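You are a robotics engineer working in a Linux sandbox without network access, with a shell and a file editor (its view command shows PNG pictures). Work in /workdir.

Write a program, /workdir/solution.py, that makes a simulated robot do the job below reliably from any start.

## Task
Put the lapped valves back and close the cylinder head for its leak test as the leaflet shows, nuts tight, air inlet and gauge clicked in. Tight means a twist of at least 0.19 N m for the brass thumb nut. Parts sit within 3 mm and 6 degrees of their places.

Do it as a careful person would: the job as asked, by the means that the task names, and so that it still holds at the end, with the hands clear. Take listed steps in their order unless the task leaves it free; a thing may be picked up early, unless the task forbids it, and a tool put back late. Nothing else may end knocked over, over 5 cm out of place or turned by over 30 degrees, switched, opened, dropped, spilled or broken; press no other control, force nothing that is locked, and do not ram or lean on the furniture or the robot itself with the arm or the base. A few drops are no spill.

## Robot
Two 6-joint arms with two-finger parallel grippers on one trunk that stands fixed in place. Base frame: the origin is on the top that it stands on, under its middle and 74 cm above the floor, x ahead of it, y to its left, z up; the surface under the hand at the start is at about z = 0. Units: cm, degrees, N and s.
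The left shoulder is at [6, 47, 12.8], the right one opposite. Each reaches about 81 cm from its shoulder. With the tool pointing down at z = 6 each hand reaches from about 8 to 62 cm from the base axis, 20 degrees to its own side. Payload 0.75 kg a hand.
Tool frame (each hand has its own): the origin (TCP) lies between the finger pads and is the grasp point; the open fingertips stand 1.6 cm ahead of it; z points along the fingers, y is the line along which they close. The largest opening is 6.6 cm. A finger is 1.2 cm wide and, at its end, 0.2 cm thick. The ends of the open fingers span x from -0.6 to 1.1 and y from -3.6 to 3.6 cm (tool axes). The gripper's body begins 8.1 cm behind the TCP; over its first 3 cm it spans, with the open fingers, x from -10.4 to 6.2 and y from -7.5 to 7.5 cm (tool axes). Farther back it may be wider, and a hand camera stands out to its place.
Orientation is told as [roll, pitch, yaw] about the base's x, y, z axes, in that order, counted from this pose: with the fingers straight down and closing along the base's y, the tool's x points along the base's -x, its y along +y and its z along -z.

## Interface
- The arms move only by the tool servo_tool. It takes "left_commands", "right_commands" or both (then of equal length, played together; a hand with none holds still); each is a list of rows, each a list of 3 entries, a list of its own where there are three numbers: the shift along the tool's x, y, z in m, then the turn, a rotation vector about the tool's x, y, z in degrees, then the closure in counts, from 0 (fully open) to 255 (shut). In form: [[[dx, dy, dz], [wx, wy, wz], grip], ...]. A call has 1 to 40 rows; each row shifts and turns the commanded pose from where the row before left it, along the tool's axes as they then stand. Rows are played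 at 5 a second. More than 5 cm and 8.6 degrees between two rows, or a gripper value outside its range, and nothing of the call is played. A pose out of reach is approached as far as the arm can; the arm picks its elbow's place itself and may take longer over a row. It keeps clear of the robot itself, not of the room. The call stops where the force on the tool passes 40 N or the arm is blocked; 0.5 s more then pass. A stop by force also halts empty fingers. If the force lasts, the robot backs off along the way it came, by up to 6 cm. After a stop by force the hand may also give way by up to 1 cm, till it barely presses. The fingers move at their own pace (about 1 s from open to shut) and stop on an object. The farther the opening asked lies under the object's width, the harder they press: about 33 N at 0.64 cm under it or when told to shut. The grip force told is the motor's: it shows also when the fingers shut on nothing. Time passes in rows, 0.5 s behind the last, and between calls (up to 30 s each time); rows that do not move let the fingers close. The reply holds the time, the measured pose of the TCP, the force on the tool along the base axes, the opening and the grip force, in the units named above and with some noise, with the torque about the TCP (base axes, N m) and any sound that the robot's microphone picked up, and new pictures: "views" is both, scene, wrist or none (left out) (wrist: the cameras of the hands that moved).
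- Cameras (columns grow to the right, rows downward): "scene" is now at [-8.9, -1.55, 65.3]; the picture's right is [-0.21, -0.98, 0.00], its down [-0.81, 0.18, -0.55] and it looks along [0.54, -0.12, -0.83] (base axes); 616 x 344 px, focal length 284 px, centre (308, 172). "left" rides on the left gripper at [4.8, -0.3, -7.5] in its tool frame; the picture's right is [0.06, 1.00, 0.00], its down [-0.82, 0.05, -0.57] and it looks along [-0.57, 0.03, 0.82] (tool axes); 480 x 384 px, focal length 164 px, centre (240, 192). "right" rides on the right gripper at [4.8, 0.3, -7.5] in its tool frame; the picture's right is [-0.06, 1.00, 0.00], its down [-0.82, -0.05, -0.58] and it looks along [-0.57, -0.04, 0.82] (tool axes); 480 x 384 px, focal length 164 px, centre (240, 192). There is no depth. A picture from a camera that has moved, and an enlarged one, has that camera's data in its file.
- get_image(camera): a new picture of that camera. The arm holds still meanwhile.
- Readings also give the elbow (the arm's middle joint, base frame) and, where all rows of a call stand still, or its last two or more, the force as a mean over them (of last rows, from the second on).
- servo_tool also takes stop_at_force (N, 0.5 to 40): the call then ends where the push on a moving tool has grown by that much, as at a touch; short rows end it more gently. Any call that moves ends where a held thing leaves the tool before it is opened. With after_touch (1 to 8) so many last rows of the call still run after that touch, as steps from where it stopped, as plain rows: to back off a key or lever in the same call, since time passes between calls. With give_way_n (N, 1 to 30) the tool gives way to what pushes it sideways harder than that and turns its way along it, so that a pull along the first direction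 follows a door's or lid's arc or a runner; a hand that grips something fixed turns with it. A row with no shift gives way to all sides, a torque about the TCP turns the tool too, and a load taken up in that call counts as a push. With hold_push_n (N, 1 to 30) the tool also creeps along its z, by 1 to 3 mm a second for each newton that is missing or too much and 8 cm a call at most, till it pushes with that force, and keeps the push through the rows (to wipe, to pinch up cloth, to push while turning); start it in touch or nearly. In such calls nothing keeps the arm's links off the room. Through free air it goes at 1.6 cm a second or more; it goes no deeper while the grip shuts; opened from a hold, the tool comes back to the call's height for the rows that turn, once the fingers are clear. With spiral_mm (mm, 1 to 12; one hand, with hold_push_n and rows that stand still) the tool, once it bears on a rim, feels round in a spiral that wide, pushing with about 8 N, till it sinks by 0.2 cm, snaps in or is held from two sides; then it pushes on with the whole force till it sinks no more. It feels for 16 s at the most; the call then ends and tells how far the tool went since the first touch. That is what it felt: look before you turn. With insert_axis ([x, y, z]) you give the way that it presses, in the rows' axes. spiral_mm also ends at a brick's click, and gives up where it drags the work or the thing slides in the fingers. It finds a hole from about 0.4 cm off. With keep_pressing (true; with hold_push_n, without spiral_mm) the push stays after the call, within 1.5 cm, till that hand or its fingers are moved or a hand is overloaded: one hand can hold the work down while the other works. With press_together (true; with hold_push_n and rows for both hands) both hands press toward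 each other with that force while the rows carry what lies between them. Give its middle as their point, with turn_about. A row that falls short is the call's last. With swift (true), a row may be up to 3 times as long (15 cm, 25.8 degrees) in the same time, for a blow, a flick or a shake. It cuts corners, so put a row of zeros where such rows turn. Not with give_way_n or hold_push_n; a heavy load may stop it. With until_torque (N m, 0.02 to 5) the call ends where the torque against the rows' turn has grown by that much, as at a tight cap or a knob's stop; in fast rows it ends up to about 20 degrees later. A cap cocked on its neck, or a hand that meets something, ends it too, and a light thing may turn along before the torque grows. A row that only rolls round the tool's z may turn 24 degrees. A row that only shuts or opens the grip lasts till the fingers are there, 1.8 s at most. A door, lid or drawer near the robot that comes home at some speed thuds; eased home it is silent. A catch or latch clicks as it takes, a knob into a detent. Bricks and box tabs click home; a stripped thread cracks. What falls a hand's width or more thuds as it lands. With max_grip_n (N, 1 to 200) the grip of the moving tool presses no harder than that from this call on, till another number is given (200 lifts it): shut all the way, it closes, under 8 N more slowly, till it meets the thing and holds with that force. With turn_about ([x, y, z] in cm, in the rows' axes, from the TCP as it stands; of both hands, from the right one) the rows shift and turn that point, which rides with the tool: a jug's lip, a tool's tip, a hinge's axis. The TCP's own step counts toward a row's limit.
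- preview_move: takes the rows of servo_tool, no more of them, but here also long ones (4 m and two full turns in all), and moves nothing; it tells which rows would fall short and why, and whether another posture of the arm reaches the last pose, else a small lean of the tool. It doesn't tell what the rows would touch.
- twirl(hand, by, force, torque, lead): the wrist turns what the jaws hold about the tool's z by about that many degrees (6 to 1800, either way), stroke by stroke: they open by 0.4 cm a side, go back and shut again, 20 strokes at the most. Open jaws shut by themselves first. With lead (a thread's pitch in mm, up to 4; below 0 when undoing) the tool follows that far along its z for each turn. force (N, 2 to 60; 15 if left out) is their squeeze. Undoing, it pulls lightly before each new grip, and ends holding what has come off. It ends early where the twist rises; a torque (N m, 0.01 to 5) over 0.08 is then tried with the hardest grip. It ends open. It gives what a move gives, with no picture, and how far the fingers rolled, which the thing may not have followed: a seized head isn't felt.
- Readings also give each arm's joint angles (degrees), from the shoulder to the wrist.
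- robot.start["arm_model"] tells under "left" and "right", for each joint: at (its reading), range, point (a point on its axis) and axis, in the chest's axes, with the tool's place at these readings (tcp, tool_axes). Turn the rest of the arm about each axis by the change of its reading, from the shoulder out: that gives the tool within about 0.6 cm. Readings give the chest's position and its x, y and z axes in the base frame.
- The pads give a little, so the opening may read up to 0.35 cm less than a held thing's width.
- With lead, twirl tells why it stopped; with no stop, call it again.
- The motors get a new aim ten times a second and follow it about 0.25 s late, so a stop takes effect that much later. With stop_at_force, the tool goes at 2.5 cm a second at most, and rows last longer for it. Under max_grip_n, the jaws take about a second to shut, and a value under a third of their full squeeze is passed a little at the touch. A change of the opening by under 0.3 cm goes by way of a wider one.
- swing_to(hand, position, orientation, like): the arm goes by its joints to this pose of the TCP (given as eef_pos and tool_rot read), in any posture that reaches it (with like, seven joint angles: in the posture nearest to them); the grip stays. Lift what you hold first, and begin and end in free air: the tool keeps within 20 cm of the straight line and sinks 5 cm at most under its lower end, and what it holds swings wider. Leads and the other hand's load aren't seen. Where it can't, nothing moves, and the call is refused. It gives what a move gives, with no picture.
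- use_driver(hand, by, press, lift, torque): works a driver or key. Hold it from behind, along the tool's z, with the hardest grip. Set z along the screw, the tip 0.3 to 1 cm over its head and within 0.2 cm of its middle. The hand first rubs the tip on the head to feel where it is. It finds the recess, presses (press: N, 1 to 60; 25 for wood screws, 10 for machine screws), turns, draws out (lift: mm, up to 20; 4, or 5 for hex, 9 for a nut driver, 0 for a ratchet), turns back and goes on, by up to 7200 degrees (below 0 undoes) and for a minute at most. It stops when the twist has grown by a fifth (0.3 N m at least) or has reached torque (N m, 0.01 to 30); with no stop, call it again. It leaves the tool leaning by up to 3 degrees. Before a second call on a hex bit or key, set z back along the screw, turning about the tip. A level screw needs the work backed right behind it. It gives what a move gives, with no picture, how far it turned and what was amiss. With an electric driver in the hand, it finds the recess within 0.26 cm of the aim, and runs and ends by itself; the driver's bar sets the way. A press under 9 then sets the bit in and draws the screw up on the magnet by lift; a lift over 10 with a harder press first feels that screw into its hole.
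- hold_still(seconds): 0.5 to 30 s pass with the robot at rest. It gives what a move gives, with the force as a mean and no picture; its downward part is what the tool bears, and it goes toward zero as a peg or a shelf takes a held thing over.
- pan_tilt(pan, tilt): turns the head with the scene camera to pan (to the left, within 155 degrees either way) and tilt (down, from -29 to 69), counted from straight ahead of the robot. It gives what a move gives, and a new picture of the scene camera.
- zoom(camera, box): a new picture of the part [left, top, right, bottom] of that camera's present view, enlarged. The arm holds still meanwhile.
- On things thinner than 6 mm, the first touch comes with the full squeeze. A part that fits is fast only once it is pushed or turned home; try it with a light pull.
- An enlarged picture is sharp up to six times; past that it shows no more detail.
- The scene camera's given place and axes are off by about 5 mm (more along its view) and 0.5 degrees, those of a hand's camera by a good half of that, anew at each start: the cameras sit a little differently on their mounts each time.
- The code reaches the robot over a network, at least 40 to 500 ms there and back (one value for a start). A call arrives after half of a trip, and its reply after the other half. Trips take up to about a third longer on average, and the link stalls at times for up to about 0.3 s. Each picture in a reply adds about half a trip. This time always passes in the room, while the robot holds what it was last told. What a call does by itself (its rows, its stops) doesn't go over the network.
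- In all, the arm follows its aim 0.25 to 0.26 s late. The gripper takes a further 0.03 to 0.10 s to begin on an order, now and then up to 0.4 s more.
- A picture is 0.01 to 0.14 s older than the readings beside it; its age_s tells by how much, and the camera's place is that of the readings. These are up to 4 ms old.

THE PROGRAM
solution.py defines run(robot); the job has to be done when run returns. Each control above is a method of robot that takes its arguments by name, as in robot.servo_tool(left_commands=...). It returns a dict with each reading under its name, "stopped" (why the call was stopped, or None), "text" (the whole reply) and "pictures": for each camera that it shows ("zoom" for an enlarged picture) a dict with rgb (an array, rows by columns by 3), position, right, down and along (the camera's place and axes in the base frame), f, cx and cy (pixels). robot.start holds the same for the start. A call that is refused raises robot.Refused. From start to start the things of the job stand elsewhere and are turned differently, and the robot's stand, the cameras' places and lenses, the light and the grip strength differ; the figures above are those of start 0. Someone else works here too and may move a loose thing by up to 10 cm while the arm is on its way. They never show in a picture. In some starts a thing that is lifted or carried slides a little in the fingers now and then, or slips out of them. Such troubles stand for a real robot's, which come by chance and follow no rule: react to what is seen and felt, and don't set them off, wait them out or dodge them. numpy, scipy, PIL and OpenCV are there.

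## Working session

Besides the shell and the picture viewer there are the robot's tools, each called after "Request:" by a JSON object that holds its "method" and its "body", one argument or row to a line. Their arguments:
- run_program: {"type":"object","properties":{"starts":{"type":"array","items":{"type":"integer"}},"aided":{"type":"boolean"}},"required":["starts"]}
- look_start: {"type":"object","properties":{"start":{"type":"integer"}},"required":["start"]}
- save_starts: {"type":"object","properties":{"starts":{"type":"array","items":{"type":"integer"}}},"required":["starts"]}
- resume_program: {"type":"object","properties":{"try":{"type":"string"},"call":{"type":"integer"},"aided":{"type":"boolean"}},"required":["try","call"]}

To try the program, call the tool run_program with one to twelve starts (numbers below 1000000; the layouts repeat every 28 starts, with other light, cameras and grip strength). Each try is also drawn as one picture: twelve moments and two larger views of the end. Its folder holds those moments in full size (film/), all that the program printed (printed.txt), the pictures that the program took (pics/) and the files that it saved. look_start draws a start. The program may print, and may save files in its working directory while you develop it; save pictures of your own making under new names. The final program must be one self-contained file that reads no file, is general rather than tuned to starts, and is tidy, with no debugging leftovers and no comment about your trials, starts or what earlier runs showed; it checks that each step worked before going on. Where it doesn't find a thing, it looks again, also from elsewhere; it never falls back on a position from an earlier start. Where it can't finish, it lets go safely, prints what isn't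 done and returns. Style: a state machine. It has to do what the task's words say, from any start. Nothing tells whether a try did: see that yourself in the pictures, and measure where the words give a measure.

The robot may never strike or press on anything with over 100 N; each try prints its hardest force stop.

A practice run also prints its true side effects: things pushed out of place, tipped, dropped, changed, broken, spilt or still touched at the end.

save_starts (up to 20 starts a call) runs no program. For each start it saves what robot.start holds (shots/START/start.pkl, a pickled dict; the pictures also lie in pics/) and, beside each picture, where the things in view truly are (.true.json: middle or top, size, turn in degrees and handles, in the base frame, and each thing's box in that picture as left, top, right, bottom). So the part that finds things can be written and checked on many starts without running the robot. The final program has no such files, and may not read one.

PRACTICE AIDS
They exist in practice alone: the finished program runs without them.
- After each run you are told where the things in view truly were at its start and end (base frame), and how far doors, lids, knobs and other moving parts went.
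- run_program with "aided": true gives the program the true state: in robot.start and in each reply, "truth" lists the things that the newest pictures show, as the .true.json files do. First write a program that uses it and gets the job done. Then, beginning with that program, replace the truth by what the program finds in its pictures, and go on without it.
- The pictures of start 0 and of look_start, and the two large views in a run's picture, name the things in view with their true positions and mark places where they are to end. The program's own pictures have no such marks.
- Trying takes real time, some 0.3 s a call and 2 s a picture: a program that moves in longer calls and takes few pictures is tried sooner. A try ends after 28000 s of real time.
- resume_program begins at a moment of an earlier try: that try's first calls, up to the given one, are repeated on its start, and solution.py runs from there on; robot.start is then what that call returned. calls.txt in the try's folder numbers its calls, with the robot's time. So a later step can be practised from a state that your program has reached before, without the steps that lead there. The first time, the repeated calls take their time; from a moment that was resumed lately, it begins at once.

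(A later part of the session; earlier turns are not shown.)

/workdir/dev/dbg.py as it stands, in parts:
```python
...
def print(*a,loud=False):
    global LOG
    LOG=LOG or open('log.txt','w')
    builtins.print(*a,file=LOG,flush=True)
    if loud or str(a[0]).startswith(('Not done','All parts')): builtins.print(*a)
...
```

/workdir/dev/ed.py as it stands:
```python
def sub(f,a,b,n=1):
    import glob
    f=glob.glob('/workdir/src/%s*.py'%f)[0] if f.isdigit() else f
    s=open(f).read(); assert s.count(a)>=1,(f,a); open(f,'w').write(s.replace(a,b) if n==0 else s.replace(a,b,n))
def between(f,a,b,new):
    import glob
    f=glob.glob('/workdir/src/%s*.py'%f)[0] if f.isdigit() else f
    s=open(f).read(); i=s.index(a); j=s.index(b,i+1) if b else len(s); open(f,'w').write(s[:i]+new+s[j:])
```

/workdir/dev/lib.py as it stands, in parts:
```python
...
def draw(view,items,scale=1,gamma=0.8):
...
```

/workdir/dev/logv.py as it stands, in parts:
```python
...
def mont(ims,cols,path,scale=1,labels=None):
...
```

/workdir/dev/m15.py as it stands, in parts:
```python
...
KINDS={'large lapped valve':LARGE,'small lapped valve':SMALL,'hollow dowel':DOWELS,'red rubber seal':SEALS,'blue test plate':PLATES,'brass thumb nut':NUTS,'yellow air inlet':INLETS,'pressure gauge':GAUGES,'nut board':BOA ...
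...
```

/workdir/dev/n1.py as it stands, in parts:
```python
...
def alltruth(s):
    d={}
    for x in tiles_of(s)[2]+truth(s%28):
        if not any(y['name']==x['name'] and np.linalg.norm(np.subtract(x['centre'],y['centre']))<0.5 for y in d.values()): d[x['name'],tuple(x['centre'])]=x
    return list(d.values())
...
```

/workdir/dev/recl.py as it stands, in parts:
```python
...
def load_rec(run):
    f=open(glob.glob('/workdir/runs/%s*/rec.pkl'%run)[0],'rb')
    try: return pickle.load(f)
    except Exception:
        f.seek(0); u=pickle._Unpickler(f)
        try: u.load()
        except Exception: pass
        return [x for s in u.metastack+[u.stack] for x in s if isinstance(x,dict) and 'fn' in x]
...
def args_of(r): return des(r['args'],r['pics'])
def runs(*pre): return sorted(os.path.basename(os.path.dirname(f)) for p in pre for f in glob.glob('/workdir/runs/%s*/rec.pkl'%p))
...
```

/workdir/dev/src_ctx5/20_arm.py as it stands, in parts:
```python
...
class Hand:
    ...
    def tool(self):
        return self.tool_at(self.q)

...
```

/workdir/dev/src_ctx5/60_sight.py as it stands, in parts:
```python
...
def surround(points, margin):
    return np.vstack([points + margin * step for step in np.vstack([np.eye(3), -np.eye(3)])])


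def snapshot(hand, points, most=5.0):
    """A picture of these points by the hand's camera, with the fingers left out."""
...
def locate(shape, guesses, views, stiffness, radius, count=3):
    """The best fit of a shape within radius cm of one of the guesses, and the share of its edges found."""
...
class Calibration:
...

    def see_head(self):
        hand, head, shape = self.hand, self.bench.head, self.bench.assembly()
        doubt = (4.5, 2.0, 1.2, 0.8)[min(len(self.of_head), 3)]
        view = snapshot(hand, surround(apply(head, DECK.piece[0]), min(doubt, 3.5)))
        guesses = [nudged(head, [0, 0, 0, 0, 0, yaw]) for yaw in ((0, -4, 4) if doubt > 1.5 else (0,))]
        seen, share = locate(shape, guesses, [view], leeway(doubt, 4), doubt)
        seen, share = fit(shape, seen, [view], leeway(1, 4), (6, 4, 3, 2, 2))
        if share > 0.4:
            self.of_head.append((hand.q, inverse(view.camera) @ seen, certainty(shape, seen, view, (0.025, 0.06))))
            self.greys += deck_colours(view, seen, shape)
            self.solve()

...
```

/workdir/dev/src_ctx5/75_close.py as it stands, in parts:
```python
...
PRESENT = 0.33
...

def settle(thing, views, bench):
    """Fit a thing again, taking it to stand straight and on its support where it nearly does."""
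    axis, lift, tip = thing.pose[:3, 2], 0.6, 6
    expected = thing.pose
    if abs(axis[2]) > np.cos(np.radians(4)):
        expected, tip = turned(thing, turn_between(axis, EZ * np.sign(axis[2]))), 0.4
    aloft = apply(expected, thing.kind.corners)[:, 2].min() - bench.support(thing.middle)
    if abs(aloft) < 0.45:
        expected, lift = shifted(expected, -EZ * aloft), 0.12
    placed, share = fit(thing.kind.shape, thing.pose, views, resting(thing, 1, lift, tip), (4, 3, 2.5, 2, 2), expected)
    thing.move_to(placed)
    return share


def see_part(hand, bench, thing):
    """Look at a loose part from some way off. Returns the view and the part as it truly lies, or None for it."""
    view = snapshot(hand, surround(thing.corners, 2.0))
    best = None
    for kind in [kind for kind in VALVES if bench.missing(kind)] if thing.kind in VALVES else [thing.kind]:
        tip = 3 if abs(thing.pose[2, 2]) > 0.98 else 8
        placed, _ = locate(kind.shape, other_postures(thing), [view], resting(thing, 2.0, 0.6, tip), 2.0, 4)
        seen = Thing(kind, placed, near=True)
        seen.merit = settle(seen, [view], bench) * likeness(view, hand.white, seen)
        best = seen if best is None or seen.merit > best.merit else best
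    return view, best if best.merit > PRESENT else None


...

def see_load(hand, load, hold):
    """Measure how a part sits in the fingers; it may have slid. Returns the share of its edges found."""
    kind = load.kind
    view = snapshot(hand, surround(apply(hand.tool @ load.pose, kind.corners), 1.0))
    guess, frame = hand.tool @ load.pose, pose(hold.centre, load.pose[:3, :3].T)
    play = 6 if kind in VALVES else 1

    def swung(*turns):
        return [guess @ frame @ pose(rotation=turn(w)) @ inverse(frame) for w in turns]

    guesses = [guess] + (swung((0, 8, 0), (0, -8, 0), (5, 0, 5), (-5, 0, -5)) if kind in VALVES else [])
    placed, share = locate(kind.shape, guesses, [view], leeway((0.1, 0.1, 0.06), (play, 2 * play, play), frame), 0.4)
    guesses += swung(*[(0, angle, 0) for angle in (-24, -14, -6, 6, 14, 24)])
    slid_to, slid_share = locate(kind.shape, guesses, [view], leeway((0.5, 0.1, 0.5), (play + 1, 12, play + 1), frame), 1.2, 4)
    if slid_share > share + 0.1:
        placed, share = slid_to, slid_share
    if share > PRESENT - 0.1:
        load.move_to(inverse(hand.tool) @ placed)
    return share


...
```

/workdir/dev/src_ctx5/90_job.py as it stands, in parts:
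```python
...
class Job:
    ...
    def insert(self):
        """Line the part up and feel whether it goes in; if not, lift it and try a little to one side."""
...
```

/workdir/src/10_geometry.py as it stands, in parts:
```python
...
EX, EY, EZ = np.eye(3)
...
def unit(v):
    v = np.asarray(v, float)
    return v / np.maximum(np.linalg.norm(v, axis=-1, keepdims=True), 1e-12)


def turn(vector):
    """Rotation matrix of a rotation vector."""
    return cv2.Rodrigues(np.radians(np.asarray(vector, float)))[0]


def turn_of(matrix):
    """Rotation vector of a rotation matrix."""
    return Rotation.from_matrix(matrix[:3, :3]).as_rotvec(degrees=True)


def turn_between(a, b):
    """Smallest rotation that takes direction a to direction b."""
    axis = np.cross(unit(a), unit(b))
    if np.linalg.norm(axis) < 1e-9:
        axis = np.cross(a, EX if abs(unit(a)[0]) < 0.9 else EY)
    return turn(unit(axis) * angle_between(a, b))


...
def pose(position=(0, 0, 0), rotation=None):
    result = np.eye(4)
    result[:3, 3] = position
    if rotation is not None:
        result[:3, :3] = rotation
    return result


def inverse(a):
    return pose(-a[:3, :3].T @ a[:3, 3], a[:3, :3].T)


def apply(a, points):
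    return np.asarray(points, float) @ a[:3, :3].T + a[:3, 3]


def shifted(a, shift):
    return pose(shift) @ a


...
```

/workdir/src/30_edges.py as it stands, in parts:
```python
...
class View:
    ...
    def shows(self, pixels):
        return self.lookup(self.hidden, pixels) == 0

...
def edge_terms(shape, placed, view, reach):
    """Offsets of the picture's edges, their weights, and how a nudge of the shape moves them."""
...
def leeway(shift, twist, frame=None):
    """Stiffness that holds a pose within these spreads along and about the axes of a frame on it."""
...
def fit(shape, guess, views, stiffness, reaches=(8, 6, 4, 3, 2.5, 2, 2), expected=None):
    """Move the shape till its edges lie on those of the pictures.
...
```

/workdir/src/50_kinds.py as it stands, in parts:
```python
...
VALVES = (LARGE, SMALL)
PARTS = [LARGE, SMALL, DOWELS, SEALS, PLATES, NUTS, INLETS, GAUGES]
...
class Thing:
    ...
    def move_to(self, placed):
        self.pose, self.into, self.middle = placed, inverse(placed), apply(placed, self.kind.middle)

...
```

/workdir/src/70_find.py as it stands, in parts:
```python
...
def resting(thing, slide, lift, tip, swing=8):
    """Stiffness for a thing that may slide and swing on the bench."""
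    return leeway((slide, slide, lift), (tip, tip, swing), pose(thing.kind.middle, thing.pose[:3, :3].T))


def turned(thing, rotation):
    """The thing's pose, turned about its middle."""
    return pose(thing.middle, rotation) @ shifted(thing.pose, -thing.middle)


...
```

```bash
cd /workdir; cat src/35_shapes.py src/40_models.py
```

```text
# --------------------------------------------------------------------------------------------
# Shapes. edges(eye) gives points, tangents and signs (1: darker on the tangent's left, 0: either)
# of what an eye can see; blocks(points, eye) tells which points the shape hides from it.
# --------------------------------------------------------------------------------------------


def ring(centre, radius, sign=0, pitch=0.2):
    count = max(int(2 * np.pi * radius / pitch), 12)
    angles = (np.arange(count) + 0.5) * 2 * np.pi / count
    out = np.c_[np.cos(angles), np.sin(angles), np.zeros(count)]
    return np.asarray(centre) + radius * out, np.cross(EZ, out), np.full(count, sign)


def stroke(a, b, sign=0, pitch=0.2, trim=0.0, count=None):
    a, b = np.asarray(a, float), np.asarray(b, float)
    way = unit(b - a)
    a, b = a + trim * way, b - trim * way
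    count = count or max(int(np.linalg.norm(b - a) / pitch + 0.5), 1)
    return a + (b - a) * (np.arange(count)[:, None] + 0.5) / count, np.tile(way, (count, 1)), np.full(count, sign)


def joined(pieces):
    return tuple(np.concatenate(column) for column in zip(*pieces))


def chosen(piece, keep):
    return tuple(column[keep] for column in piece)


class Lathe:
    """A turned body: (radius, height) up its z axis, and the rims that show as (radius, height[, sign])."""

    def __init__(self, profile, rims, pitch=0.15):
        self.radii, self.heights = np.array(profile, float).T
        self.rims = joined([ring([0, 0, z], r, *sign, pitch=pitch) for r, z, *sign in rims])
        self.pitch = pitch

    def radius(self, z):
        return np.interp(z, self.heights, self.radii, left=-1, right=-1)

    def flanks(self, eye):
        out, pieces = max(np.hypot(eye[0], eye[1]), 1e-6), []
        for r0, z0, r1, z1 in zip(self.radii, self.heights, self.radii[1:], self.heights[1:]):
            if z1 - z0 < 0.12:
                continue
            cosine = (r0 + (r1 - r0) / (z1 - z0) * (eye[2] - z0)) / out
            for side in (1, -1) if abs(cosine) < 0.95 else ():
                way = level(heading(eye) + side * np.degrees(np.arccos(cosine)))
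                pieces.append(stroke(way * r0 + EZ * z0, way * r1 + EZ * z1, count=int((z1 - z0) / self.pitch) + 1))
        return pieces

    def edges(self, eye):
        piece = joined([self.rims] + self.flanks(eye))
        return chosen(piece, ~self.blocks(piece[0], eye))

    def blocks(self, points, eye, skin=0.025):
        way = eye - points
        levels = np.r_[self.heights[:-1] + skin, self.heights[1:] - skin]
        nearest = -(points[:, :2] * way[:, :2]).sum(1) / np.maximum((way[:, :2] ** 2).sum(1), 1e-9)
        rise = np.where(np.abs(way[:, 2:]) < 1e-6, 1e-6, way[:, 2:])
        t = np.c_[(levels - points[:, 2:]) / rise, nearest]
        at = points[:, None] + t[..., None] * way[:, None]
        radius = np.minimum(self.radius(at[..., 2] - 0.9 * skin), self.radius(at[..., 2] + 0.9 * skin))
        return ((np.hypot(at[..., 0], at[..., 1]) < radius - skin) & (t > 0) & (t < 1)).any(1)

    def distance(self, points):
        """Distance of points from the body, below 0 inside."""
        r, z = np.hypot(points[:, 0], points[:, 1])[:, None], points[:, 2:]
        wide = np.maximum(self.radii[:-1], self.radii[1:])[np.diff(self.heights) > 0.02]
        low, high = (h[np.diff(self.heights) > 0.02] for h in (self.heights[:-1], self.heights[1:]))
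        return corner_distance(r - wide, np.maximum(low - z, z - high)).min(1)

    def hulls(self):
        """Corners of convex bodies that together make up this one."""
        angles = np.arange(12) * np.pi / 6
        hoops = [np.c_[r * np.cos(angles), r * np.sin(angles), np.full(12, z)] for r, z in zip(self.radii, self.heights)]
        return [np.vstack(pair) for pair in zip(hoops, hoops[1:])]


def corner_distance(a, b):
    """Distance from the region where both distances are below 0."""
    return np.hypot(np.maximum(a, 0), np.maximum(b, 0)) + np.minimum(np.maximum(a, b), 0)


class Slab:
    """A convex outline (counterclockwise) between two heights, with round holes (x, y, radius)."""

    def __init__(self, corners, low, high, holes=(), trim=0.0, pitch=0.3, hole_sign=0):
        self.corners, self.low, self.high, self.holes = np.array(corners, float), low, high, holes
        ends = np.roll(self.corners, -1, 0)
        self.outward = unit(ends - self.corners) @ [[0.0, -1.0], [1.0, 0.0]]
        self.limits = (self.outward * self.corners).sum(1)
        self.top, self.bottom = (
            joined([stroke([*a, z], [*b, z], pitch=pitch, trim=trim) for a, b in zip(self.corners, ends)])
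            for z in (high, low))
        self.top = joined([self.top] + [ring([x, y, high], r, hole_sign, 0.7 * pitch) for x, y, r in holes])

    def edges(self, eye):
        points, tangents, _ = self.bottom
        way = unit(eye - points)
        walls = (np.cross(tangents, EZ) * way).sum(1) * (self.high - self.low)
        return joined([self.top, chosen(self.bottom, walls > 0.12)])

    def across(self, points):
        distance = (points[..., :2] @ self.outward.T - self.limits).max(-1)
        for x, y, r in self.holes:
            distance = np.maximum(distance, r - np.hypot(points[..., 0] - x, points[..., 1] - y))
        return distance

    def blocks(self, points, eye, skin=0.025):
        way = eye - points
        rise = np.where(np.abs(way[:, 2:]) < 1e-6, 1e-6, way[:, 2:])
        t = (np.linspace(self.low + skin, self.high, 2 + int(self.high - self.low)) - points[:, 2:]) / rise
        return ((self.across(points[:, None] + t[..., None] * way[:, None]) < -skin) & (t > 1e-4) & (t < 1)).any(1)

    def distance(self, points):
        return corner_distance(self.across(points), np.maximum(self.low - points[:, 2], points[:, 2] - self.high))

    def hulls(self):
        return [np.vstack([np.c_[self.corners, np.full(len(self.corners), z)] for z in (self.low, self.high)])]


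def box(x0, x1, y0, y1, low, high, **options):
    return Slab([[x0, y0], [x1, y0], [x1, y1], [x0, y1]], low, high, **options)


class Lines:
    """Edges that hide nothing."""

    def __init__(self, pieces):
        self.piece = joined(pieces)

    def edges(self, eye):
        return self.piece

    def blocks(self, points, eye):
        return np.zeros(len(points), bool)

    def distance(self, points):
        return np.full(len(points), np.inf)

    def hulls(self):
        return []


class Group:
    """Shapes, each with its pose, that hide one another. The screens hide but show no edges."""

    def __init__(self, members, screens=()):
        self.members = [m if isinstance(m, tuple) else (m, pose()) for m in members]
        self.bodies = self.members + [m if isinstance(m, tuple) else (m, pose()) for m in screens]
        self.into = [inverse(placed) for _, placed in self.bodies]

    def edges(self, eye):
        pieces = []
        for (shape, placed), into in zip(self.members, self.into):
            points, tangents, signs = shape.edges(apply(into, eye))
            pieces.append((apply(placed, points), tangents @ placed[:3, :3].T, signs))
        piece = joined(pieces)
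        return chosen(piece, ~self.blocks(piece[0], eye))

    def blocks(self, points, eye):
        return np.any([shape.blocks(apply(into, points), apply(into, eye))
                       for (shape, _), into in zip(self.bodies, self.into)], 0)

    def distance(self, points):
        return np.min([shape.distance(apply(into, points)) for (shape, _), into in zip(self.bodies, self.into)], 0)

    def hulls(self):
        return [apply(placed, hull) for shape, placed in self.bodies for hull in shape.hulls()]
# --------------------------------------------------------------------------------------------
# The cylinder head. Its frame: the origin on the deck in the middle of the chamber, y toward
# the chain tunnel.
# --------------------------------------------------------------------------------------------

DECK_HEIGHT = 10.2
DOWEL_STUDS = [(-2.7, -2.9), (3.3, 3.3)]
PLAIN_STUDS = [(-2.7, 3.5), (3.3, -2.6)]
STUDS = DOWEL_STUDS + PLAIN_STUDS
STUD_TOP = 2.6
STUD = Lathe([(0.386, 0), (0.386, STUD_TOP - 0.09), (0.297, STUD_TOP)], [(0.297, STUD_TOP)], pitch=0.25)
DECK = Lines(
    [ring([0, 0, 0], 2.738, 1, 0.25), ring([3.992, 7.799, 0], 0.309, 1)]
    + [ring([x, y, 0], 0.698) for x, y in DOWEL_STUDS] + [ring([x, y, 0], 0.466) for x, y in PLAIN_STUDS]
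    + [stroke([*a, 0], [*b, 0], 1, 0.25, 0.45) for a, b in [
        ((-4.685, 5.119), (4.277, 5.119)), ((4.277, 5.119), (4.277, 6.681)),
        ((4.277, 6.681), (-4.685, 6.681)), ((-4.685, 6.681), (-4.685, 5.119))]]
    + [stroke([*a, 0], [*b, 0], 0, 0.3) for a, b in [
        ((5.246, 7.335), (4.641, -2.249)), ((-3.947, -2.836), (-4.293, 3.13)), ((-4.792, 7.452), (1.565, 7.787)),
        ((-5.612, 4.89), (-5.612, 6.553)), ((0, -3.518), (-2.054, -4.213)), ((1.076, -3.466), (2.543, -3.945))]])
BARE_DECK = [(4.3, 0.5, 0), (-3.5, 0.5, 0), (0, 4.2, 0), (2, 4.3, 0), (-2, 7.2, 0), (-1, 7.2, 0), (1, 7.2, 0)]
HEAD = Group([DECK] + [(STUD, pose([x, y, 0])) for x, y in STUDS])
UNDER_DECK = Group([box(-5.8, 5.4, -4.4, 8.3, -1.1, 0, holes=[(0, 0, 2.738)] + [(x, y, 0.6) for x, y in DOWEL_STUDS]),
                    box(-5.8, 5.4, -4.4, 8.3, -DECK_HEIGHT, -1.05)])
CASTING = Group([box(-5.8, 5.4, -4.4, 8.3, -DECK_HEIGHT, 0), box(-6.0, 6.0, -6.4, 9.3, -DECK_HEIGHT, -1.4),
                 box(-7.5, 7.5, -7.8, 10.8, -DECK_HEIGHT, -9.0), box(-8.4, 9.4, 1.4, 3.1, -3.1, -1.9),
                 box(0, 8.8, -2.9, -2.0, -2.9, -2.0), box(-8.4, 0, -2.9, -1.9, -5.9, -5.0)])

# --------------------------------------------------------------------------------------------
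# The parts. The origin of each is in the middle of its foot, with z up as it sits when fitted;
# seal and plate have the head's x and y.
# --------------------------------------------------------------------------------------------


def valve_shape(r):
    profile = [(0.245, 0), (0.245, 5.5), (0.31, 5.9), (0.44, 6.2), (r - 0.2, 6.44), (r, 6.65), (r, 6.8)]
    return Lathe(profile, [(0.22, 0), (0.245, 5.0), (r - 0.2, 6.44), (r, 6.65), (r, 6.8)], 0.12)


LARGE_VALVE, SMALL_VALVE = valve_shape(1.245), valve_shape(1.045)
DOWEL = Lathe([(0.567, 0), (0.567, 2)], [(0.567, 0), (0.567, 2), (0.427, 2, 1), (0.427, 0, -1)], 0.1)
NUT = Lathe([(0.85, 0), (0.85, 1.7), (1.2, 1.7), (1.2, 3.1), (1.11, 3.2)], [(0.85, 0), (1.2, 1.7), (1.11, 3.2)])
INLET = Lathe([(0.445, 0), (0.445, 1.2), (0.695, 1.2), (0.695, 3.1), (0.37, 3.1), (0.37, 4.3)],
              [(0.445, 0), (0.695, 1.2), (0.695, 3.1), (0.37, 3.1), (0.37, 4.3)], 0.1)
GAUGE = Lathe([(0.445, 0), (0.445, 1.2), (0.675, 1.2), (0.675, 3.18), (2.085, 3.18), (2.085, 4.85), (1.877, 5)],
              [(0.445, 0), (0.675, 1.2), (2.085, 3.18), (2.085, 4.85), (1.877, 5, -1)])
COVER_OUTLINE = [(-4.1, -4.2), (4.6, -4.2), (4.6, 4.7), (1.2, 6.6), (-0.8, 6.6), (-4.1, 4.7)]
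PORTS = [(0.2, -1.7), (0.2, 1.7)]
SEAL = Slab(COVER_OUTLINE, 0, 0.3, [(x, y, 0.645) for x, y in DOWEL_STUDS] + [(x, y, 0.455) for x, y in PLAIN_STUDS]
            + [(0, 0, 2.67)], trim=0.6)
PLATE = Group([Slab(COVER_OUTLINE, 0, 1.2, [(x, y, 0.66) for x, y in DOWEL_STUDS]
                    + [(x, y, 0.48) for x, y in PLAIN_STUDS], trim=0.6),
               box(-0.88, 1.29, -2.79, 2.79, 1.2, 2.8, holes=[(x, y, 0.58) for x, y in PORTS], trim=0.3)])

PEG = Lathe([(0.34, 0), (0.34, 0.65)], [(0.3, 0.65)], 0.3)
NUT_BOARD = Group([box(-6.8, 2.8, -7.1, 7.1, 0, 0.8, pitch=0.5),
                   box(2.8, 6.8, -7.1, 7.1, 0, 1.7, holes=[(4.8, 1.6, 0.5), (4.8, -4.4, 0.5)], pitch=0.5)]
                  + [(PEG, pose([x, y, 0.8])) for x, y in [(-4.6, -5.1), (-4.6, 0), (-4.6, 5.1), (0.4, 5.1)]])
VALVE_BLOCK = Group([box(-4.35, 0.75, -6, 6, 0, 0.8, pitch=0.5),
                     box(0.75, 4.35, -6, 6, 0, 3.2, holes=[(2.55, 3, 0.3), (2.55, -3, 0.3)], pitch=0.5)]
                    + [(PEG, pose([-2.25, y, 0.8])) for y in (-3, 3)])
ROLLER_BOARD = Group([box(-11.9, 11.9, -6.6, 6.6, 0, 0.6, pitch=0.5)]
                     + [box(x - 1, x + 1, y - 0.75, y + 0.75, 0.6, 2.6, pitch=1.5) for x in (-9, 0, 9) for y in (-4.4, 0, 4.4)])
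BULB = Lathe([(0.9, 0), (0.9, 4.0), (0.4, 4.7)], [(0.4, 4.7)], 0.6)
RIVET = Lathe([(0.8, 0), (0.8, 3.0)], [(0.8, 3.0)], 0.6)
BULB_BOARD = Group([box(-7.85, 3.85, -4.85, 4.85, 0, 0.5, pitch=0.4), box(3.85, 7.85, -4.85, 4.85, 0, 1.65, pitch=0.4)],
                   [(shape, pose([x, y, z])) for shape, x, z in [(BULB, -5.4, 0.5), (BULB, 0.1, 0.5), (RIVET, 5.8, 0)]
                    for y in (-2.5, 2.5)])

# The robot's own feet: as they look, and as far out as its controller keeps the hands from them
SHOULDER_BODY = Lathe([(9.6, 0), (9.6, 0.9), (7.2, 0.9), (7.2, 9), (5.5, 17)], [(7.2, 0)])
ARM_BASE = Lathe([(11.3, 0), (11.3, 7.5), (5.7, 7.5), (5.7, 12.4)], [(11.3, 0)])
MAST_FOOT = Lathe([(5.5, 0), (5.5, 1.5), (3.5, 1.5), (3.5, 8)], [(5.5, 0)])
MAST = Group([MAST_FOOT, Lathe([(3.8, 0), (3.8, 60)], [(3.8, 0)]), box(-20, 0, -5, 5, 0, 75)])
```

```bash
cd /workdir; cat dev/q1.py; ls -t dev/*.py | head -12; ls /tmp/*.py 2>/dev/null; ls runs | tail -22; grep -h "held" runs/030_start85*/log.txt | head -30
```

```text
from recl import *
from m15 import KINDS
def offset_of(R):
    b=des(next(r for r in R if r['fn']=='take_in')['args'][0])
    return np.r_[b.head[:2,3]-[28.3,round((b.head[1,3]+15.2)/5)*5-15.2],0]
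if __name__=='__main__':
    ims=[];tags=[]
    for run in runs('031'):
        R=load_rec(run); off=offset_of(R)
        for r in R:
            if r['fn']!='take_in' or not r['args'][3]: continue
            v=des(r['args'][1])
            for x in r['truth']:
                if 'dowel' in x['name'] and x['tilt']>30 and x['centre'][2]<3:
                    p=v.project(np.array(x['centre'])+off)
                    if v.shows(p): ims.append(cv2.resize(crop(v.rgb,p,64),None,fx=2.5,fy=2.5,interpolation=cv2.INTER_CUBIC)); tags.append(run[-3:]+' %d'%r['n'])
    mont(ims,8,'/workdir/v/a.png',1,tags); print(len(ims))
dev/q6.py
dev/q5.py
dev/q4.py
dev/q3.py
dev/q2.py
dev/q1.py
dev/recl.py
dev/e31.py
dev/p7.py
dev/dbg.py
dev/p6.py
dev/p5.py
/tmp/a.py
/tmp/an.py
/tmp/ba.py
/tmp/c.py
/tmp/k.py
029_start65
029_start75
030_start85
030_start87
030_start88
030_start89
030_start90
030_start91
030_start92
030_start94
031_start113
031_start116
031_start117
031_start119
031_start120
031_start125
031_start126
031_start127
031_start130
031_start132
031_start133
031_start134
   held [-0.05 0.00 -0.00] [-0.09 -0.23 -0.22] 0.83 gap 2.34  true[0.71 0.92 0.01] d6
   held [0.00 -0.00 -0.01] [-0.03 0.04 -0.06] 0.77 gap 2.34  true[0.55 0.69 0.06] d7
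```

```bash
cd /workdir; cat > dev/r1.py <<'E'
# replay see_load chains with candidate hypotheses; prints evidence of each
from recl import *
def support(shape, placed, view):
    offsets, weights, _ = edge_terms(shape, placed, view, 2)
    return float(np.sum(weights * np.exp(-(offsets / 1.5) ** 2))), len(offsets)
def hyp(hand,load,hold):
    kind, guess = load.kind, hand.tool @ load.pose
    view = snapshot(hand, surround(apply(guess, kind.corners), 1.0))
    guess=hand.tool@load.pose
    frame = pose(hold.centre, load.pose[:3, :3].T)
    play = 6 if kind in VALVES else 1
    def swung(*turns): return [guess @ frame @ pose(rotation=turn(w)) @ inverse(frame) for w in turns]
    tight=leeway((0.1, 0.1, 0.06), (play, 2 * play, play), frame)
    g = [guess] + (swung((0, 8, 0), (0, -8, 0), (5, 0, 5), (-5, 0, -5)) if kind in VALVES else [])
    down=unit(-EZ+hand.tool[:3,1]*hand.tool[2,1])
    H=[locate(kind.shape,g,[view],tight,0.4)]
    H.append(locate(kind.shape,[shifted(p,down*d) for p in g for d in (0.35,0.7,1.05)],[view],tight,0.25))
    H.append(locate(kind.shape,g,[view],leeway((0.5,0.1,0.5),(play,2*play,play),frame),1.2,4))
    H.append(locate(kind.shape,swung(*[(0,a,0) for a in (-60,-45,-32,-20,-10,10,20,32,45,60)]),[view],leeway((0.4,0.1,0.4),(play+1,8,play+1),frame),0.8,4))
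    return view,H
if __name__=='__main__':
  from q1 import offset_of
  cv2.setNumThreads(1); out=[]
  for run in runs('030'):
    R=load_rec(run); cur=None
    for r in R:
        if r['fn']=='see_load':
            hand,load,hold=args_of(r)
            if r['state']!='grasp' and cur is not None: load.move_to(cur)
            view,H=hyp(hand,load,hold)
            key=load.kind.name.split()[-1]; c=[np.array(x['centre']) for x in r['truth'] if key==x['name'].split()[-1]]
            row=dict(run=run[-2:],n=r['n'],kind=load.kind.name,state=r['state'],lean=hold.lean,H=[])
            for p,s in H:
                m=apply(p,load.kind.middle); rel=inverse(hand.tool)@p
                row['H'].append(dict(share=s,sup=support(load.kind.shape,p,view),d=apply(rel,hold.centre)-apply(load.pose,hold.centre),rot=turn_of(rel@inverse(load.pose)),true=min((q-m for q in c),key=np.linalg.norm) if c else np.zeros(3)))
            h=row['H']; k=1 if h[1]['sup'][0]>1.15*h[0]['sup'][0] and h[1]['share']>h[0]['share']+.05 else 0
            cur=inverse(hand.tool)@H[k][0]; row['k']=k; out.append(row)
  pickle.dump(out,open('/tmp/load.pkl','wb'))
E
cd dev; time python3 r1.py; cat /tmp/q6.log
```

```text
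real	1m16.260s
user	0m51.564s
sys	0m0.374s
```

```bash
cd /workdir/dev; cat > /tmp/a.py <<'E'
import pickle,numpy as np
O=pickle.load(open('/tmp/load.pkl','rb'))
F=lambda v,p=2:'['+' '.join('%.*f'%(p,x) for x in v)+']'
print(len(O))
for r in O:
    h=r['H']; s0=h[0]['sup'][0]
    if max(x['sup'][0] for x in h[1:])>1.15*s0 or h[0]['share']<0.4:
        print(r['run'],r['n'],r['kind'][-6:],r['state'][:2],'L%d'%r['lean'],'k%d'%r['k'],' | '.join('%.2f %.2f'%(x['share'],x['sup'][0]/max(s0,1))+(' '+F(x['d'][[0,2]],1) if i else '')+(' r%.0f'%x['rot'][1] if i==3 else '') for i,x in enumerate(h)),'tz %.2f'%h[0]['true'][2])
import collections
for k in sorted(set(r['kind'] for r in O)): print(k,np.round(np.percentile([r['H'][r['k']]['share'] for r in O if r['kind']==k],[0,10,50]),2),np.round(np.percentile([r['H'][r['k']]['true'][2] for r in O if r['kind']==k],[0,10,50,90,100]),2))
E
python3 /tmp/a.py
```

```text
252
87 17 dowel gr L15 k0 0.34 1.00 | 0.30 0.91 [-0.3 0.7] | 0.35 1.01 [-0.1 0.0] | 0.38 0.76 [-0.1 -0.1] r-16 tz 0.04
87 100 mb nut gr L90 k0 0.54 1.00 | 0.48 0.98 [-0.2 0.7] | 0.70 1.35 [0.1 0.1] | 0.50 0.97 [0.1 0.3] r-7 tz 0.14
87 101 mb nut ca L90 k0 0.52 1.00 | 0.41 0.86 [-0.3 0.7] | 0.63 1.22 [0.0 0.1] | 0.52 1.02 [0.0 0.2] r-7 tz 0.02
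88 27 dowel ca L15 k0 0.33 1.00 | 0.29 0.99 [-0.2 0.3] | 0.34 1.96 [0.3 0.7] | 0.33 0.93 [-0.0 -0.2] r-17 tz -0.12
88 80 mb nut gr L-135 k1 0.54 1.00 | 0.84 1.70 [-0.3 0.3] | 0.82 1.80 [-0.3 0.3] | 0.66 1.84 [-0.3 0.6] r10 tz 0.10
89 21 dowel ca L15 k0 0.38 1.00 | 0.29 0.86 [-0.2 0.3] | 0.41 1.82 [0.2 0.8] | 0.34 0.90 [-0.2 0.2] r-9 tz -0.30
89 29 dowel gr L15 k0 0.33 1.00 | 0.35 1.10 [-0.1 0.3] | 0.35 1.19 [-0.2 0.5] | 0.35 1.06 [-0.2 0.4] r-10 tz -0.33
89 77 gauge gr L30 k0 0.66 1.00 | 0.27 0.42 [-0.0 0.2] | 0.65 0.97 [-0.1 0.1] | 0.83 1.25 [0.0 0.1] r12 tz -0.13
90 17 dowel gr L15 k0 0.38 1.00 | 0.35 1.08 [-0.4 0.6] | 0.38 1.00 [-0.1 0.0] | 0.42 1.01 [-0.4 0.2] r-16 tz 0.03
90 18 dowel ca L15 k0 0.33 1.00 | 0.33 1.12 [-0.3 0.7] | 0.42 1.20 [0.1 -0.2] | 0.41 1.48 [0.1 -0.2] r-20 tz 0.15
90 105  inlet ca L22 k1 0.49 1.00 | 0.58 1.34 [-0.0 0.4] | 0.58 1.35 [-0.0 0.4] | 0.53 1.30 [0.1 0.3] r7 tz -0.05
91 20 dowel gr L15 k0 0.36 1.00 | 0.34 1.09 [-0.2 0.7] | 0.43 1.20 [-0.0 0.1] | 0.41 0.98 [-0.2 0.3] r-8 tz 0.09
91 21 dowel ca L15 k0 0.28 1.00 | 0.27 1.16 [-0.2 0.7] | 0.36 1.89 [0.3 0.7] | 0.34 1.00 [-0.0 -0.1] r-17 tz 0.05
91 29 dowel ca L15 k0 0.50 1.00 | 0.40 0.91 [-0.1 0.3] | 0.52 1.01 [0.0 -0.1] | 0.53 1.24 [-0.2 0.1] r-21 tz -0.14
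91 80 plate ca L0 k0 0.59 1.00 | 0.38 0.65 [0.0 0.3] | 0.74 1.25 [0.1 -0.2] | 0.45 0.79 [-0.0 0.1] r5 tz 0.24
91 82 plate ca L0 k0 0.60 1.00 | 0.41 0.69 [-0.0 0.3] | 0.73 1.23 [0.0 -0.1] | 0.45 0.74 [0.1 0.1] r-5 tz 0.27
91 84 plate ca L0 k0 0.59 1.00 | 0.39 0.69 [-0.0 0.3] | 0.73 1.25 [0.0 -0.1] | 0.43 0.72 [0.1 0.0] r-5 tz 0.23
91 86 plate ca L0 k0 0.60 1.00 | 0.35 0.59 [0.0 0.3] | 0.72 1.21 [0.0 -0.1] | 0.37 0.60 [0.1 0.1] r-4 tz 0.15
91 130 plate ca L0 k0 0.64 1.00 | 0.41 0.68 [-0.0 0.3] | 0.74 1.16 [0.0 -0.1] | 0.75 1.18 [0.0 -0.1] r-3 tz 0.17
91 142 plate ca L0 k1 0.28 1.00 | 0.49 1.77 [-0.1 0.3] | 0.50 1.77 [-0.1 0.3] | 0.81 2.89 [0.1 0.1] r-7 tz 0.06
91 144 plate ca L0 k0 0.38 1.00 | 0.42 1.14 [-0.1 0.3] | 0.44 1.16 [-0.1 0.3] | 0.94 2.57 [0.3 -0.2] r-11 tz 0.44
92 26 dowel gr L-7 k1 0.43 1.00 | 0.59 1.49 [-0.1 0.3] | 0.58 1.53 [-0.1 0.3] | 0.58 1.44 [-0.1 0.3] r-1 tz -0.34
94 17 dowel ca L15 k0 0.32 1.00 | 0.26 1.07 [-0.2 1.0] | 0.33 1.01 [-0.1 0.1] | 0.35 0.88 [-0.2 0.3] r-10 tz -0.03
94 24 dowel ca L15 k0 0.40 1.00 | 0.36 1.01 [-0.4 1.0] | 0.39 0.99 [0.0 -0.0] | 0.53 1.40 [-0.1 -0.2] r-23 tz 0.01
94 26 dowel ca L15 k0 0.19 1.00 | 0.05 0.27 [-0.7 0.8] | 0.09 0.43 [-1.3 -0.1] | 0.58 3.28 [0.3 -0.0] r64 tz 0.62
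94 46 plate ca L0 k0 0.56 1.00 | 0.46 0.86 [-0.0 0.3] | 0.59 1.05 [-0.0 0.1] | 0.70 1.24 [0.1 0.1] r-6 tz 0.10
94 52 plate ca L0 k0 0.60 1.00 | 0.48 0.81 [-0.1 0.3] | 0.61 1.03 [-0.0 0.2] | 0.75 1.27 [0.1 0.1] r-6 tz 0.20
94 54 plate ca L0 k1 0.30 1.00 | 0.45 1.54 [-0.2 0.3] | 0.38 1.28 [-0.2 0.3] | 0.80 2.73 [0.2 0.1] r-10 tz 0.19
94 56 plate ca L0 k0 0.46 1.00 | 0.38 0.84 [-0.1 0.3] | 0.48 1.04 [0.1 -0.0] | 0.79 1.71 [0.3 -0.3] r-7 tz 0.60
94 58 plate ca L0 k0 0.48 1.00 | 0.39 0.81 [-0.0 0.3] | 0.52 1.08 [0.1 -0.1] | 0.79 1.65 [0.3 -0.3] r-7 tz 0.55
94 60 plate ca L0 k0 0.40 1.00 | 0.36 0.90 [-0.2 0.3] | 0.40 1.01 [-0.1 0.1] | 0.78 1.98 [0.3 -0.3] r-10 tz 0.56
94 62 plate ca L0 k0 0.32 1.00 | 0.29 0.92 [-0.3 0.6] | 0.28 0.89 [-0.3 -0.0] | 0.77 2.47 [0.4 -0.2] r-16 tz 0.79
94 70 plate ca L0 k0 0.60 1.00 | 0.40 0.67 [0.0 0.3] | 0.60 1.00 [0.0 -0.0] | 0.71 1.19 [0.1 -0.1] r-6 tz 0.27
94 72 plate ca L0 k0 0.62 1.00 | 0.43 0.71 [-0.1 0.3] | 0.62 1.00 [0.0 0.0] | 0.73 1.17 [0.1 -0.1] r-6 tz 0.25
94 74 plate ca L0 k0 0.39 1.00 | 0.44 1.15 [-0.1 0.3] | 0.47 1.23 [-0.1 0.2] | 0.77 2.03 [0.1 -0.0] r-9 tz 0.19
94 76 plate ca L0 k1 0.28 1.00 | 0.38 1.37 [-0.1 0.4] | 0.30 1.06 [-0.2 0.1] | 0.79 2.90 [0.3 0.1] r-12 tz 0.27
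94 78 plate ca L0 k0 0.31 1.00 | 0.32 1.07 [-0.3 0.6] | 0.31 1.01 [-0.3 -0.1] | 0.81 2.71 [0.5 -0.2] r-17 tz 0.69
94 80 plate ca L0 k0 0.31 1.00 | 0.31 1.02 [-0.1 0.3] | 0.33 1.04 [0.0 0.1] | 0.80 2.65 [0.6 -0.2] r-13 tz 0.76
94 82 plate ca L0 k0 0.28 1.00 | 0.26 0.97 [-0.4 0.9] | 0.25 0.92 [-0.4 -0.1] | 0.82 3.09 [0.7 -0.1] r-21 tz 0.83
94 84 plate ca L0 k0 0.25 1.00 | 0.26 1.06 [-0.6 0.8] | 0.24 0.96 [-0.4 -0.1] | 0.63 2.64 [0.8 -0.1] r-23 tz 1.01
94 86 plate ca L0 k0 0.25 1.00 | 0.26 1.04 [-0.1 0.3] | 0.26 1.05 [-0.1 0.1] | 0.36 1.44 [0.5 0.1] r-12 tz 1.22
air inlet [0.45 0.48 0.52] [-0.05 -0.03  0.04  0.21  0.33]
dowel [0.19 0.33 0.47] [-0.45 -0.15 -0.02  0.14  0.62]
gauge [0.66 0.68 0.81] [-0.21 -0.15 -0.    0.04  0.08]
large valve [0.65 0.71 0.81] [-0.3  -0.08  0.02  0.12  0.21]
plate [0.25 0.4  0.73] [-0.15  0.05  0.13  0.55  1.22]
seal [0.73 0.77 0.85] [-0.04 -0.03  0.01  0.07  0.08]
small valve [0.63 0.66 0.75] [-0.18 -0.15  0.    0.12  0.21]
thumb nut [0.41 0.49 0.55] [-0.12 -0.01  0.09  0.24  0.47]
```

```bash
cd /workdir; cat > /tmp/e.py <<'E'
import sys; sys.path.insert(0,'/workdir/dev')
from ed import *
between('75','def settle(','def see_part(','''def settle(thing, views, bench):
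    """Fit a thing again, taking it to stand straight and on its support where it nearly does."""
    axis, lift, tip = thing.pose[:3, 2], 0.6, 6
    expected = thing.pose
    if abs(axis[2]) > np.cos(np.radians(4)):
        expected, tip = turned(thing, turn_between(axis, EZ * np.sign(axis[2]))), 0.4
    lowest = min(apply(expected, thing.kind.corners), key=lambda corner: corner[2])
    aloft = min((lowest[2] - bench.support(point) for point in (lowest, thing.middle)), key=abs)
    if abs(aloft) < 0.45 or lowest[2] < 0:
        expected, lift = shifted(expected, -EZ * aloft), 0.12
    placed, share = fit(thing.kind.shape, thing.pose, views, resting(thing, 1, lift, tip), (4, 3, 2.5, 2, 2), expected)
    thing.move_to(placed)
    return share


''')
between('75','def see_load(','def see_head(','''def borne_out(shape, placed, view):
    """How many of a placed shape's edge points the view shows."""
    offsets, weights, _ = edge_terms(shape, placed, view, 2)
    return float(weights @ np.exp(-(offsets / 1.5) ** 2))


def see_load(hand, load, hold):
    """Measure how a part sits in the fingers: as before, slid down, shifted or swung. Returns the share of edges found.

    Seen from its end, a short turned part looks alike in many poses, so a change must show the more clearly.
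    """
    kind, shape = load.kind, load.kind.shape
    view = snapshot(hand, surround(apply(hand.tool @ load.pose, kind.corners), 1.0))
    guess, frame = hand.tool @ load.pose, pose(hold.centre, load.pose[:3, :3].T)
    play, stubby = 6 if kind in VALVES else 1, kind.round and kind not in VALVES

    def swung(*turns):
        return [guess @ frame @ pose(rotation=turn(w)) @ inverse(frame) for w in turns]

    def best(guesses, slide, swing, radius):
        return locate(shape, guesses, [view], leeway((slide, 0.1, slide), (play, swing, play), frame), radius, 4)

    alike = [guess] + (swung((0, 8, 0), (0, -8, 0), (5, 0, 5), (-5, 0, -5)) if kind in VALVES else [])
    down = unit(hand.tool[:3, 1] * hand.tool[2, 1] - EZ)
    placed, share = best(alike, 0.08, 2 * play, 0.4)
    rivals = [(best([shifted(p, down * d) for p in alike for d in (0.35, 0.7, 1.05)], 0.08, 2 * play, 0.25), 0.05, 1.25),
              (best(alike, 0.5, 2 * play, 1.2), 0.15 if stubby else 0.08, 1.15),
              (best(swung(*[(0, way * angle, 0) for angle in (8, 18, 30, 45, 60) for way in (1, -1)]), 0.4, 8, 0.8),
               *((0.2, 1.6) if stubby else (0.06, 1.1)))]
    for (other, other_share), gain, ratio in rivals:
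        if other_share > share + gain and borne_out(shape, other, view) > ratio * borne_out(shape, placed, view):
            placed, share = other, other_share
    if share > PRESENT - 0.1:
        load.move_to(inverse(hand.tool) @ placed)
    return share


''')
E
python3 /tmp/e.py; cat > dev/r2.py <<'E'
# replay see_load chains with the current code
from recl import *
F=lambda v,p=2:'['+' '.join('%.*f'%(p,x) for x in v)+']'
cv2.setNumThreads(1)
for run in runs(*sys.argv[1:]):
    R=load_rec(run); cur=None
    for r in R:
        if r['fn']=='see_load':
            hand,load,hold=args_of(r)
            if r['state']!='grasp' and cur is not None: load.move_to(cur)
            b=load.pose.copy(); s=see_load(hand,load,hold); cur=load.pose
            d=apply(cur,hold.centre)-apply(b,hold.centre); w=turn_of(cur@inverse(b))
            key=load.kind.name.split()[-1]; c=[np.array(x['centre'])-apply(hand.tool,load.middle) for x in r['truth'] if key==x['name'].split()[-1]]
            t=min(c,key=np.linalg.norm) if c else np.zeros(3)
            if (np.linalg.norm(d)>0.2 or np.linalg.norm(w)>4 or abs(t[2])>0.3) and key!='plate': print(run[-3:],r['n'],key,r['state'][:2],'L%d'%hold.lean,F(d),F(w,0),'%.2f'%s,'tz %.2f'%t[2])
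E
cd dev; python3 r2.py 030; cat /tmp/q6.log
```

```text
t88 20 valve gr L67 [0.03 0.01 0.02] [4 -0 2] 0.66 tz 0.12
t88 80 nut gr L-135 [-0.28 -0.00 0.31] [-0 -0 -0] 0.82 tz 0.47
t88 81 nut ca L-135 [0.05 0.00 -0.06] [0 0 0] 0.78 tz 0.36
t88 84 nut gr L-60 [-0.05 0.00 0.03] [0 -0 -0] 0.62 tz 0.32
t89 29 dowel gr L15 [0.09 -0.00 0.06] [-0 -1 -0] 0.34 tz -0.31
t89 30 dowel ca L15 [-0.00 0.00 -0.00] [-0 0 -0] 0.41 tz -0.44
t90 105 inlet ca L22 [-0.06 -0.03 0.37] [1 0 0] 0.57 tz 0.33
t92 5 valve gr L67 [-0.05 0.01 -0.03] [-0 -11 -1] 0.75 tz -0.08
t92 26 dowel gr L-7 [-0.10 0.01 0.29] [-0 -1 0] 0.57 tz -0.09
t94 26 dowel ca L15 [0.27 0.02 0.03] [-1 65 0] 0.60 tz -0.01
```

```bash
cd /workdir/dev; cat > /tmp/a.py <<'E'
import sys; sys.path.insert(0,'/workdir/dev')
from r1 import *
ims=[];tags=[]
for run,ns in (('030_start90',(104,105)),('030_start88',(80,))):
  for r in load_rec(run):
    if r['fn']=='see_load' and r['n'] in ns:
        hand,load,hold=args_of(r); view,H=hyp(hand,load,hold)
        for k in (0,1): ims.append(draw(view,[(load.kind.shape,H[k][0])])); tags.append('%s %d h%d %.2f'%(run[-2:],r['n'],k,H[k][1]))
mont(ims,2,'/workdir/v/a.png',0.9,tags)
E
python3 /tmp/a.py; grep -A22 "plan air inlet" ../runs/030_start90*/log.txt | cut -c1-150
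```

```text
   plan air inlet [52.95 -41.34 2.15] -> air inlet right lean 15 z2.4 depth 0.45 cost 1.4
APPROACH t=956 c=463 real=974
   look air inlet d [0.06 0.15 -0.06] z 2.09 tilt 6 merit 0.60 d101
CHOOSE t=964 c=465 real=979
   plan air inlet [53.01 -41.19 2.09] -> air inlet right lean 22 z2.4 depth 0.45 cost 1.7
APPROACH t=964 c=465 real=980
   look air inlet d [0.00 0.02 0.04] z 2.13 tilt 6 merit 0.49 d102
   look2 True [-0.01 0.01 -0.13] 0.48  true[-0.31 -0.14 0.20] d103
GRASP t=970 c=471 real=985
   at [-0.17 -0.11 -0.02] [-7.40 -0.60 3.50]
   held [0.01 -0.02 0.15] [0.33 5.23 0.12] 0.59 gap 1.25  true[-0.43 -0.07 0.28] d104
CARRY t=972 c=474 real=987
   held [0.01 -0.00 -0.03] [0.00 0.01 0.00] 0.62 gap 1.25  true[-0.44 0.10 0.06] d105
   site [0.03 -0.04 -0.02 0.22 0.12 0.00] 0.70 n272 d106
INSERT t=981 c=477 real=996
   trim [0.01 -0.01 1.47] tilt 0.5 F [-0.70 -1.30 3.60] 
   sunk [-0.01 0.08 0.64] tilt 1.1 F [1.60 -0.20 4.50] 
CLICK t=985 c=480 real=999
   down 0.2 [0.05 0.03 0.13] tilt 0.4 F [10.00 12.60 1.20] 
   line off [-0.06 -0.05 0.36 -0.10 0.29 0.12] lag [0.04 -0.02 -1.02 -0.02 0.24 -0.00] [0.08 0.67 0.37 0.09 0.18 0.23]
   down -0.3 [0.05 0.05 0.06] tilt 0.3 F [8.60 8.60 5.20] 
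   line off [-0.14 -0.07 0.54 0.05 0.38 -0.00] lag [0.04 -0.02 -1.02 -0.02 0.24 -0.00] [0.08 0.67 0.37 0.09 0.18 0.23]
   down -0.6 [0.03 0.08 -0.04] tilt 0.4 F [-1.60 -0.60 13.80]  snap
RELEASE t=988 c=483 real=1005
VERIFY t=990 c=485 real=1007
   fitted [0.00 -0.01 0.01 0.13 0.09 -0.00] 0.73  true[-0.39 0.12 0.03] d107
Fitted: air inlet
```

View /workdir/v/a.png

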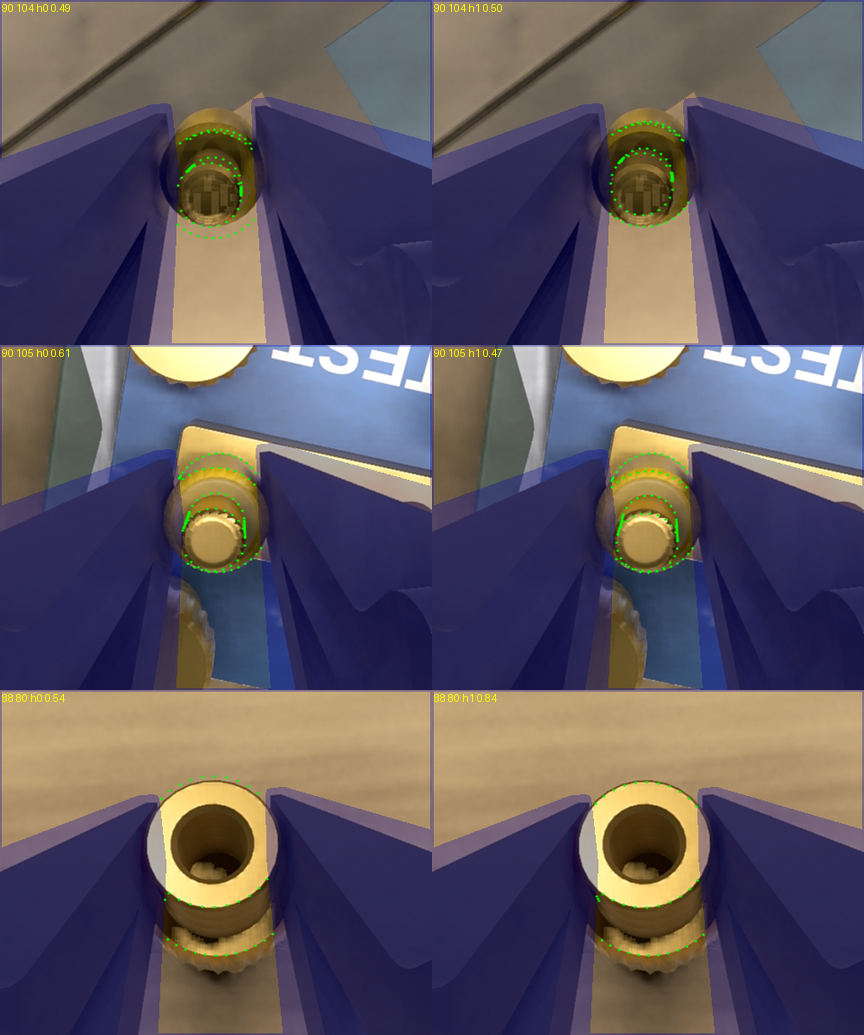

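```bash
cd /workdir/dev; cat > /tmp/a.py <<'E'
import sys; sys.path.insert(0,'/workdir/dev')
from q1 import *
import n1,collections
T=collections.defaultdict(list)
for s in range(28,56):
    for x in n1.alltruth(s):
        if KINDS.get(x['name']) in PARTS: T[x['name']].append((round(x['tilt']),round(x['centre'][2],1)))
for k,v in T.items(): print(k,sorted(collections.Counter(v).items()))
E
python3 /tmp/a.py; cat /tmp/q6.log
```

```text
large lapped valve [((82, 0.7), 25), ((88, 1.2), 2), ((97, 1.6), 1)]
small lapped valve [((76, 1.0), 1), ((83, 0.6), 24), ((83, 0.7), 1), ((97, 1.4), 2)]
hollow dowel [((0, 1.0), 51), ((0, 1.8), 5)]
red rubber seal [((0, 1.4), 28)]
blue test plate [((0, 1.4), 28)]
brass thumb nut [((0, 1.6), 103), ((0, 2.2), 1), ((0, 2.4), 5), ((90, 1.2), 1), ((180, 1.6), 1)]
yellow air inlet [((0, 2.2), 24), ((0, 3.0), 2), ((90, 0.7), 2)]
pressure gauge [((0, 2.5), 23), ((53, 1.8), 1), ((62, 1.5), 1), ((90, 2.1), 3)]
```

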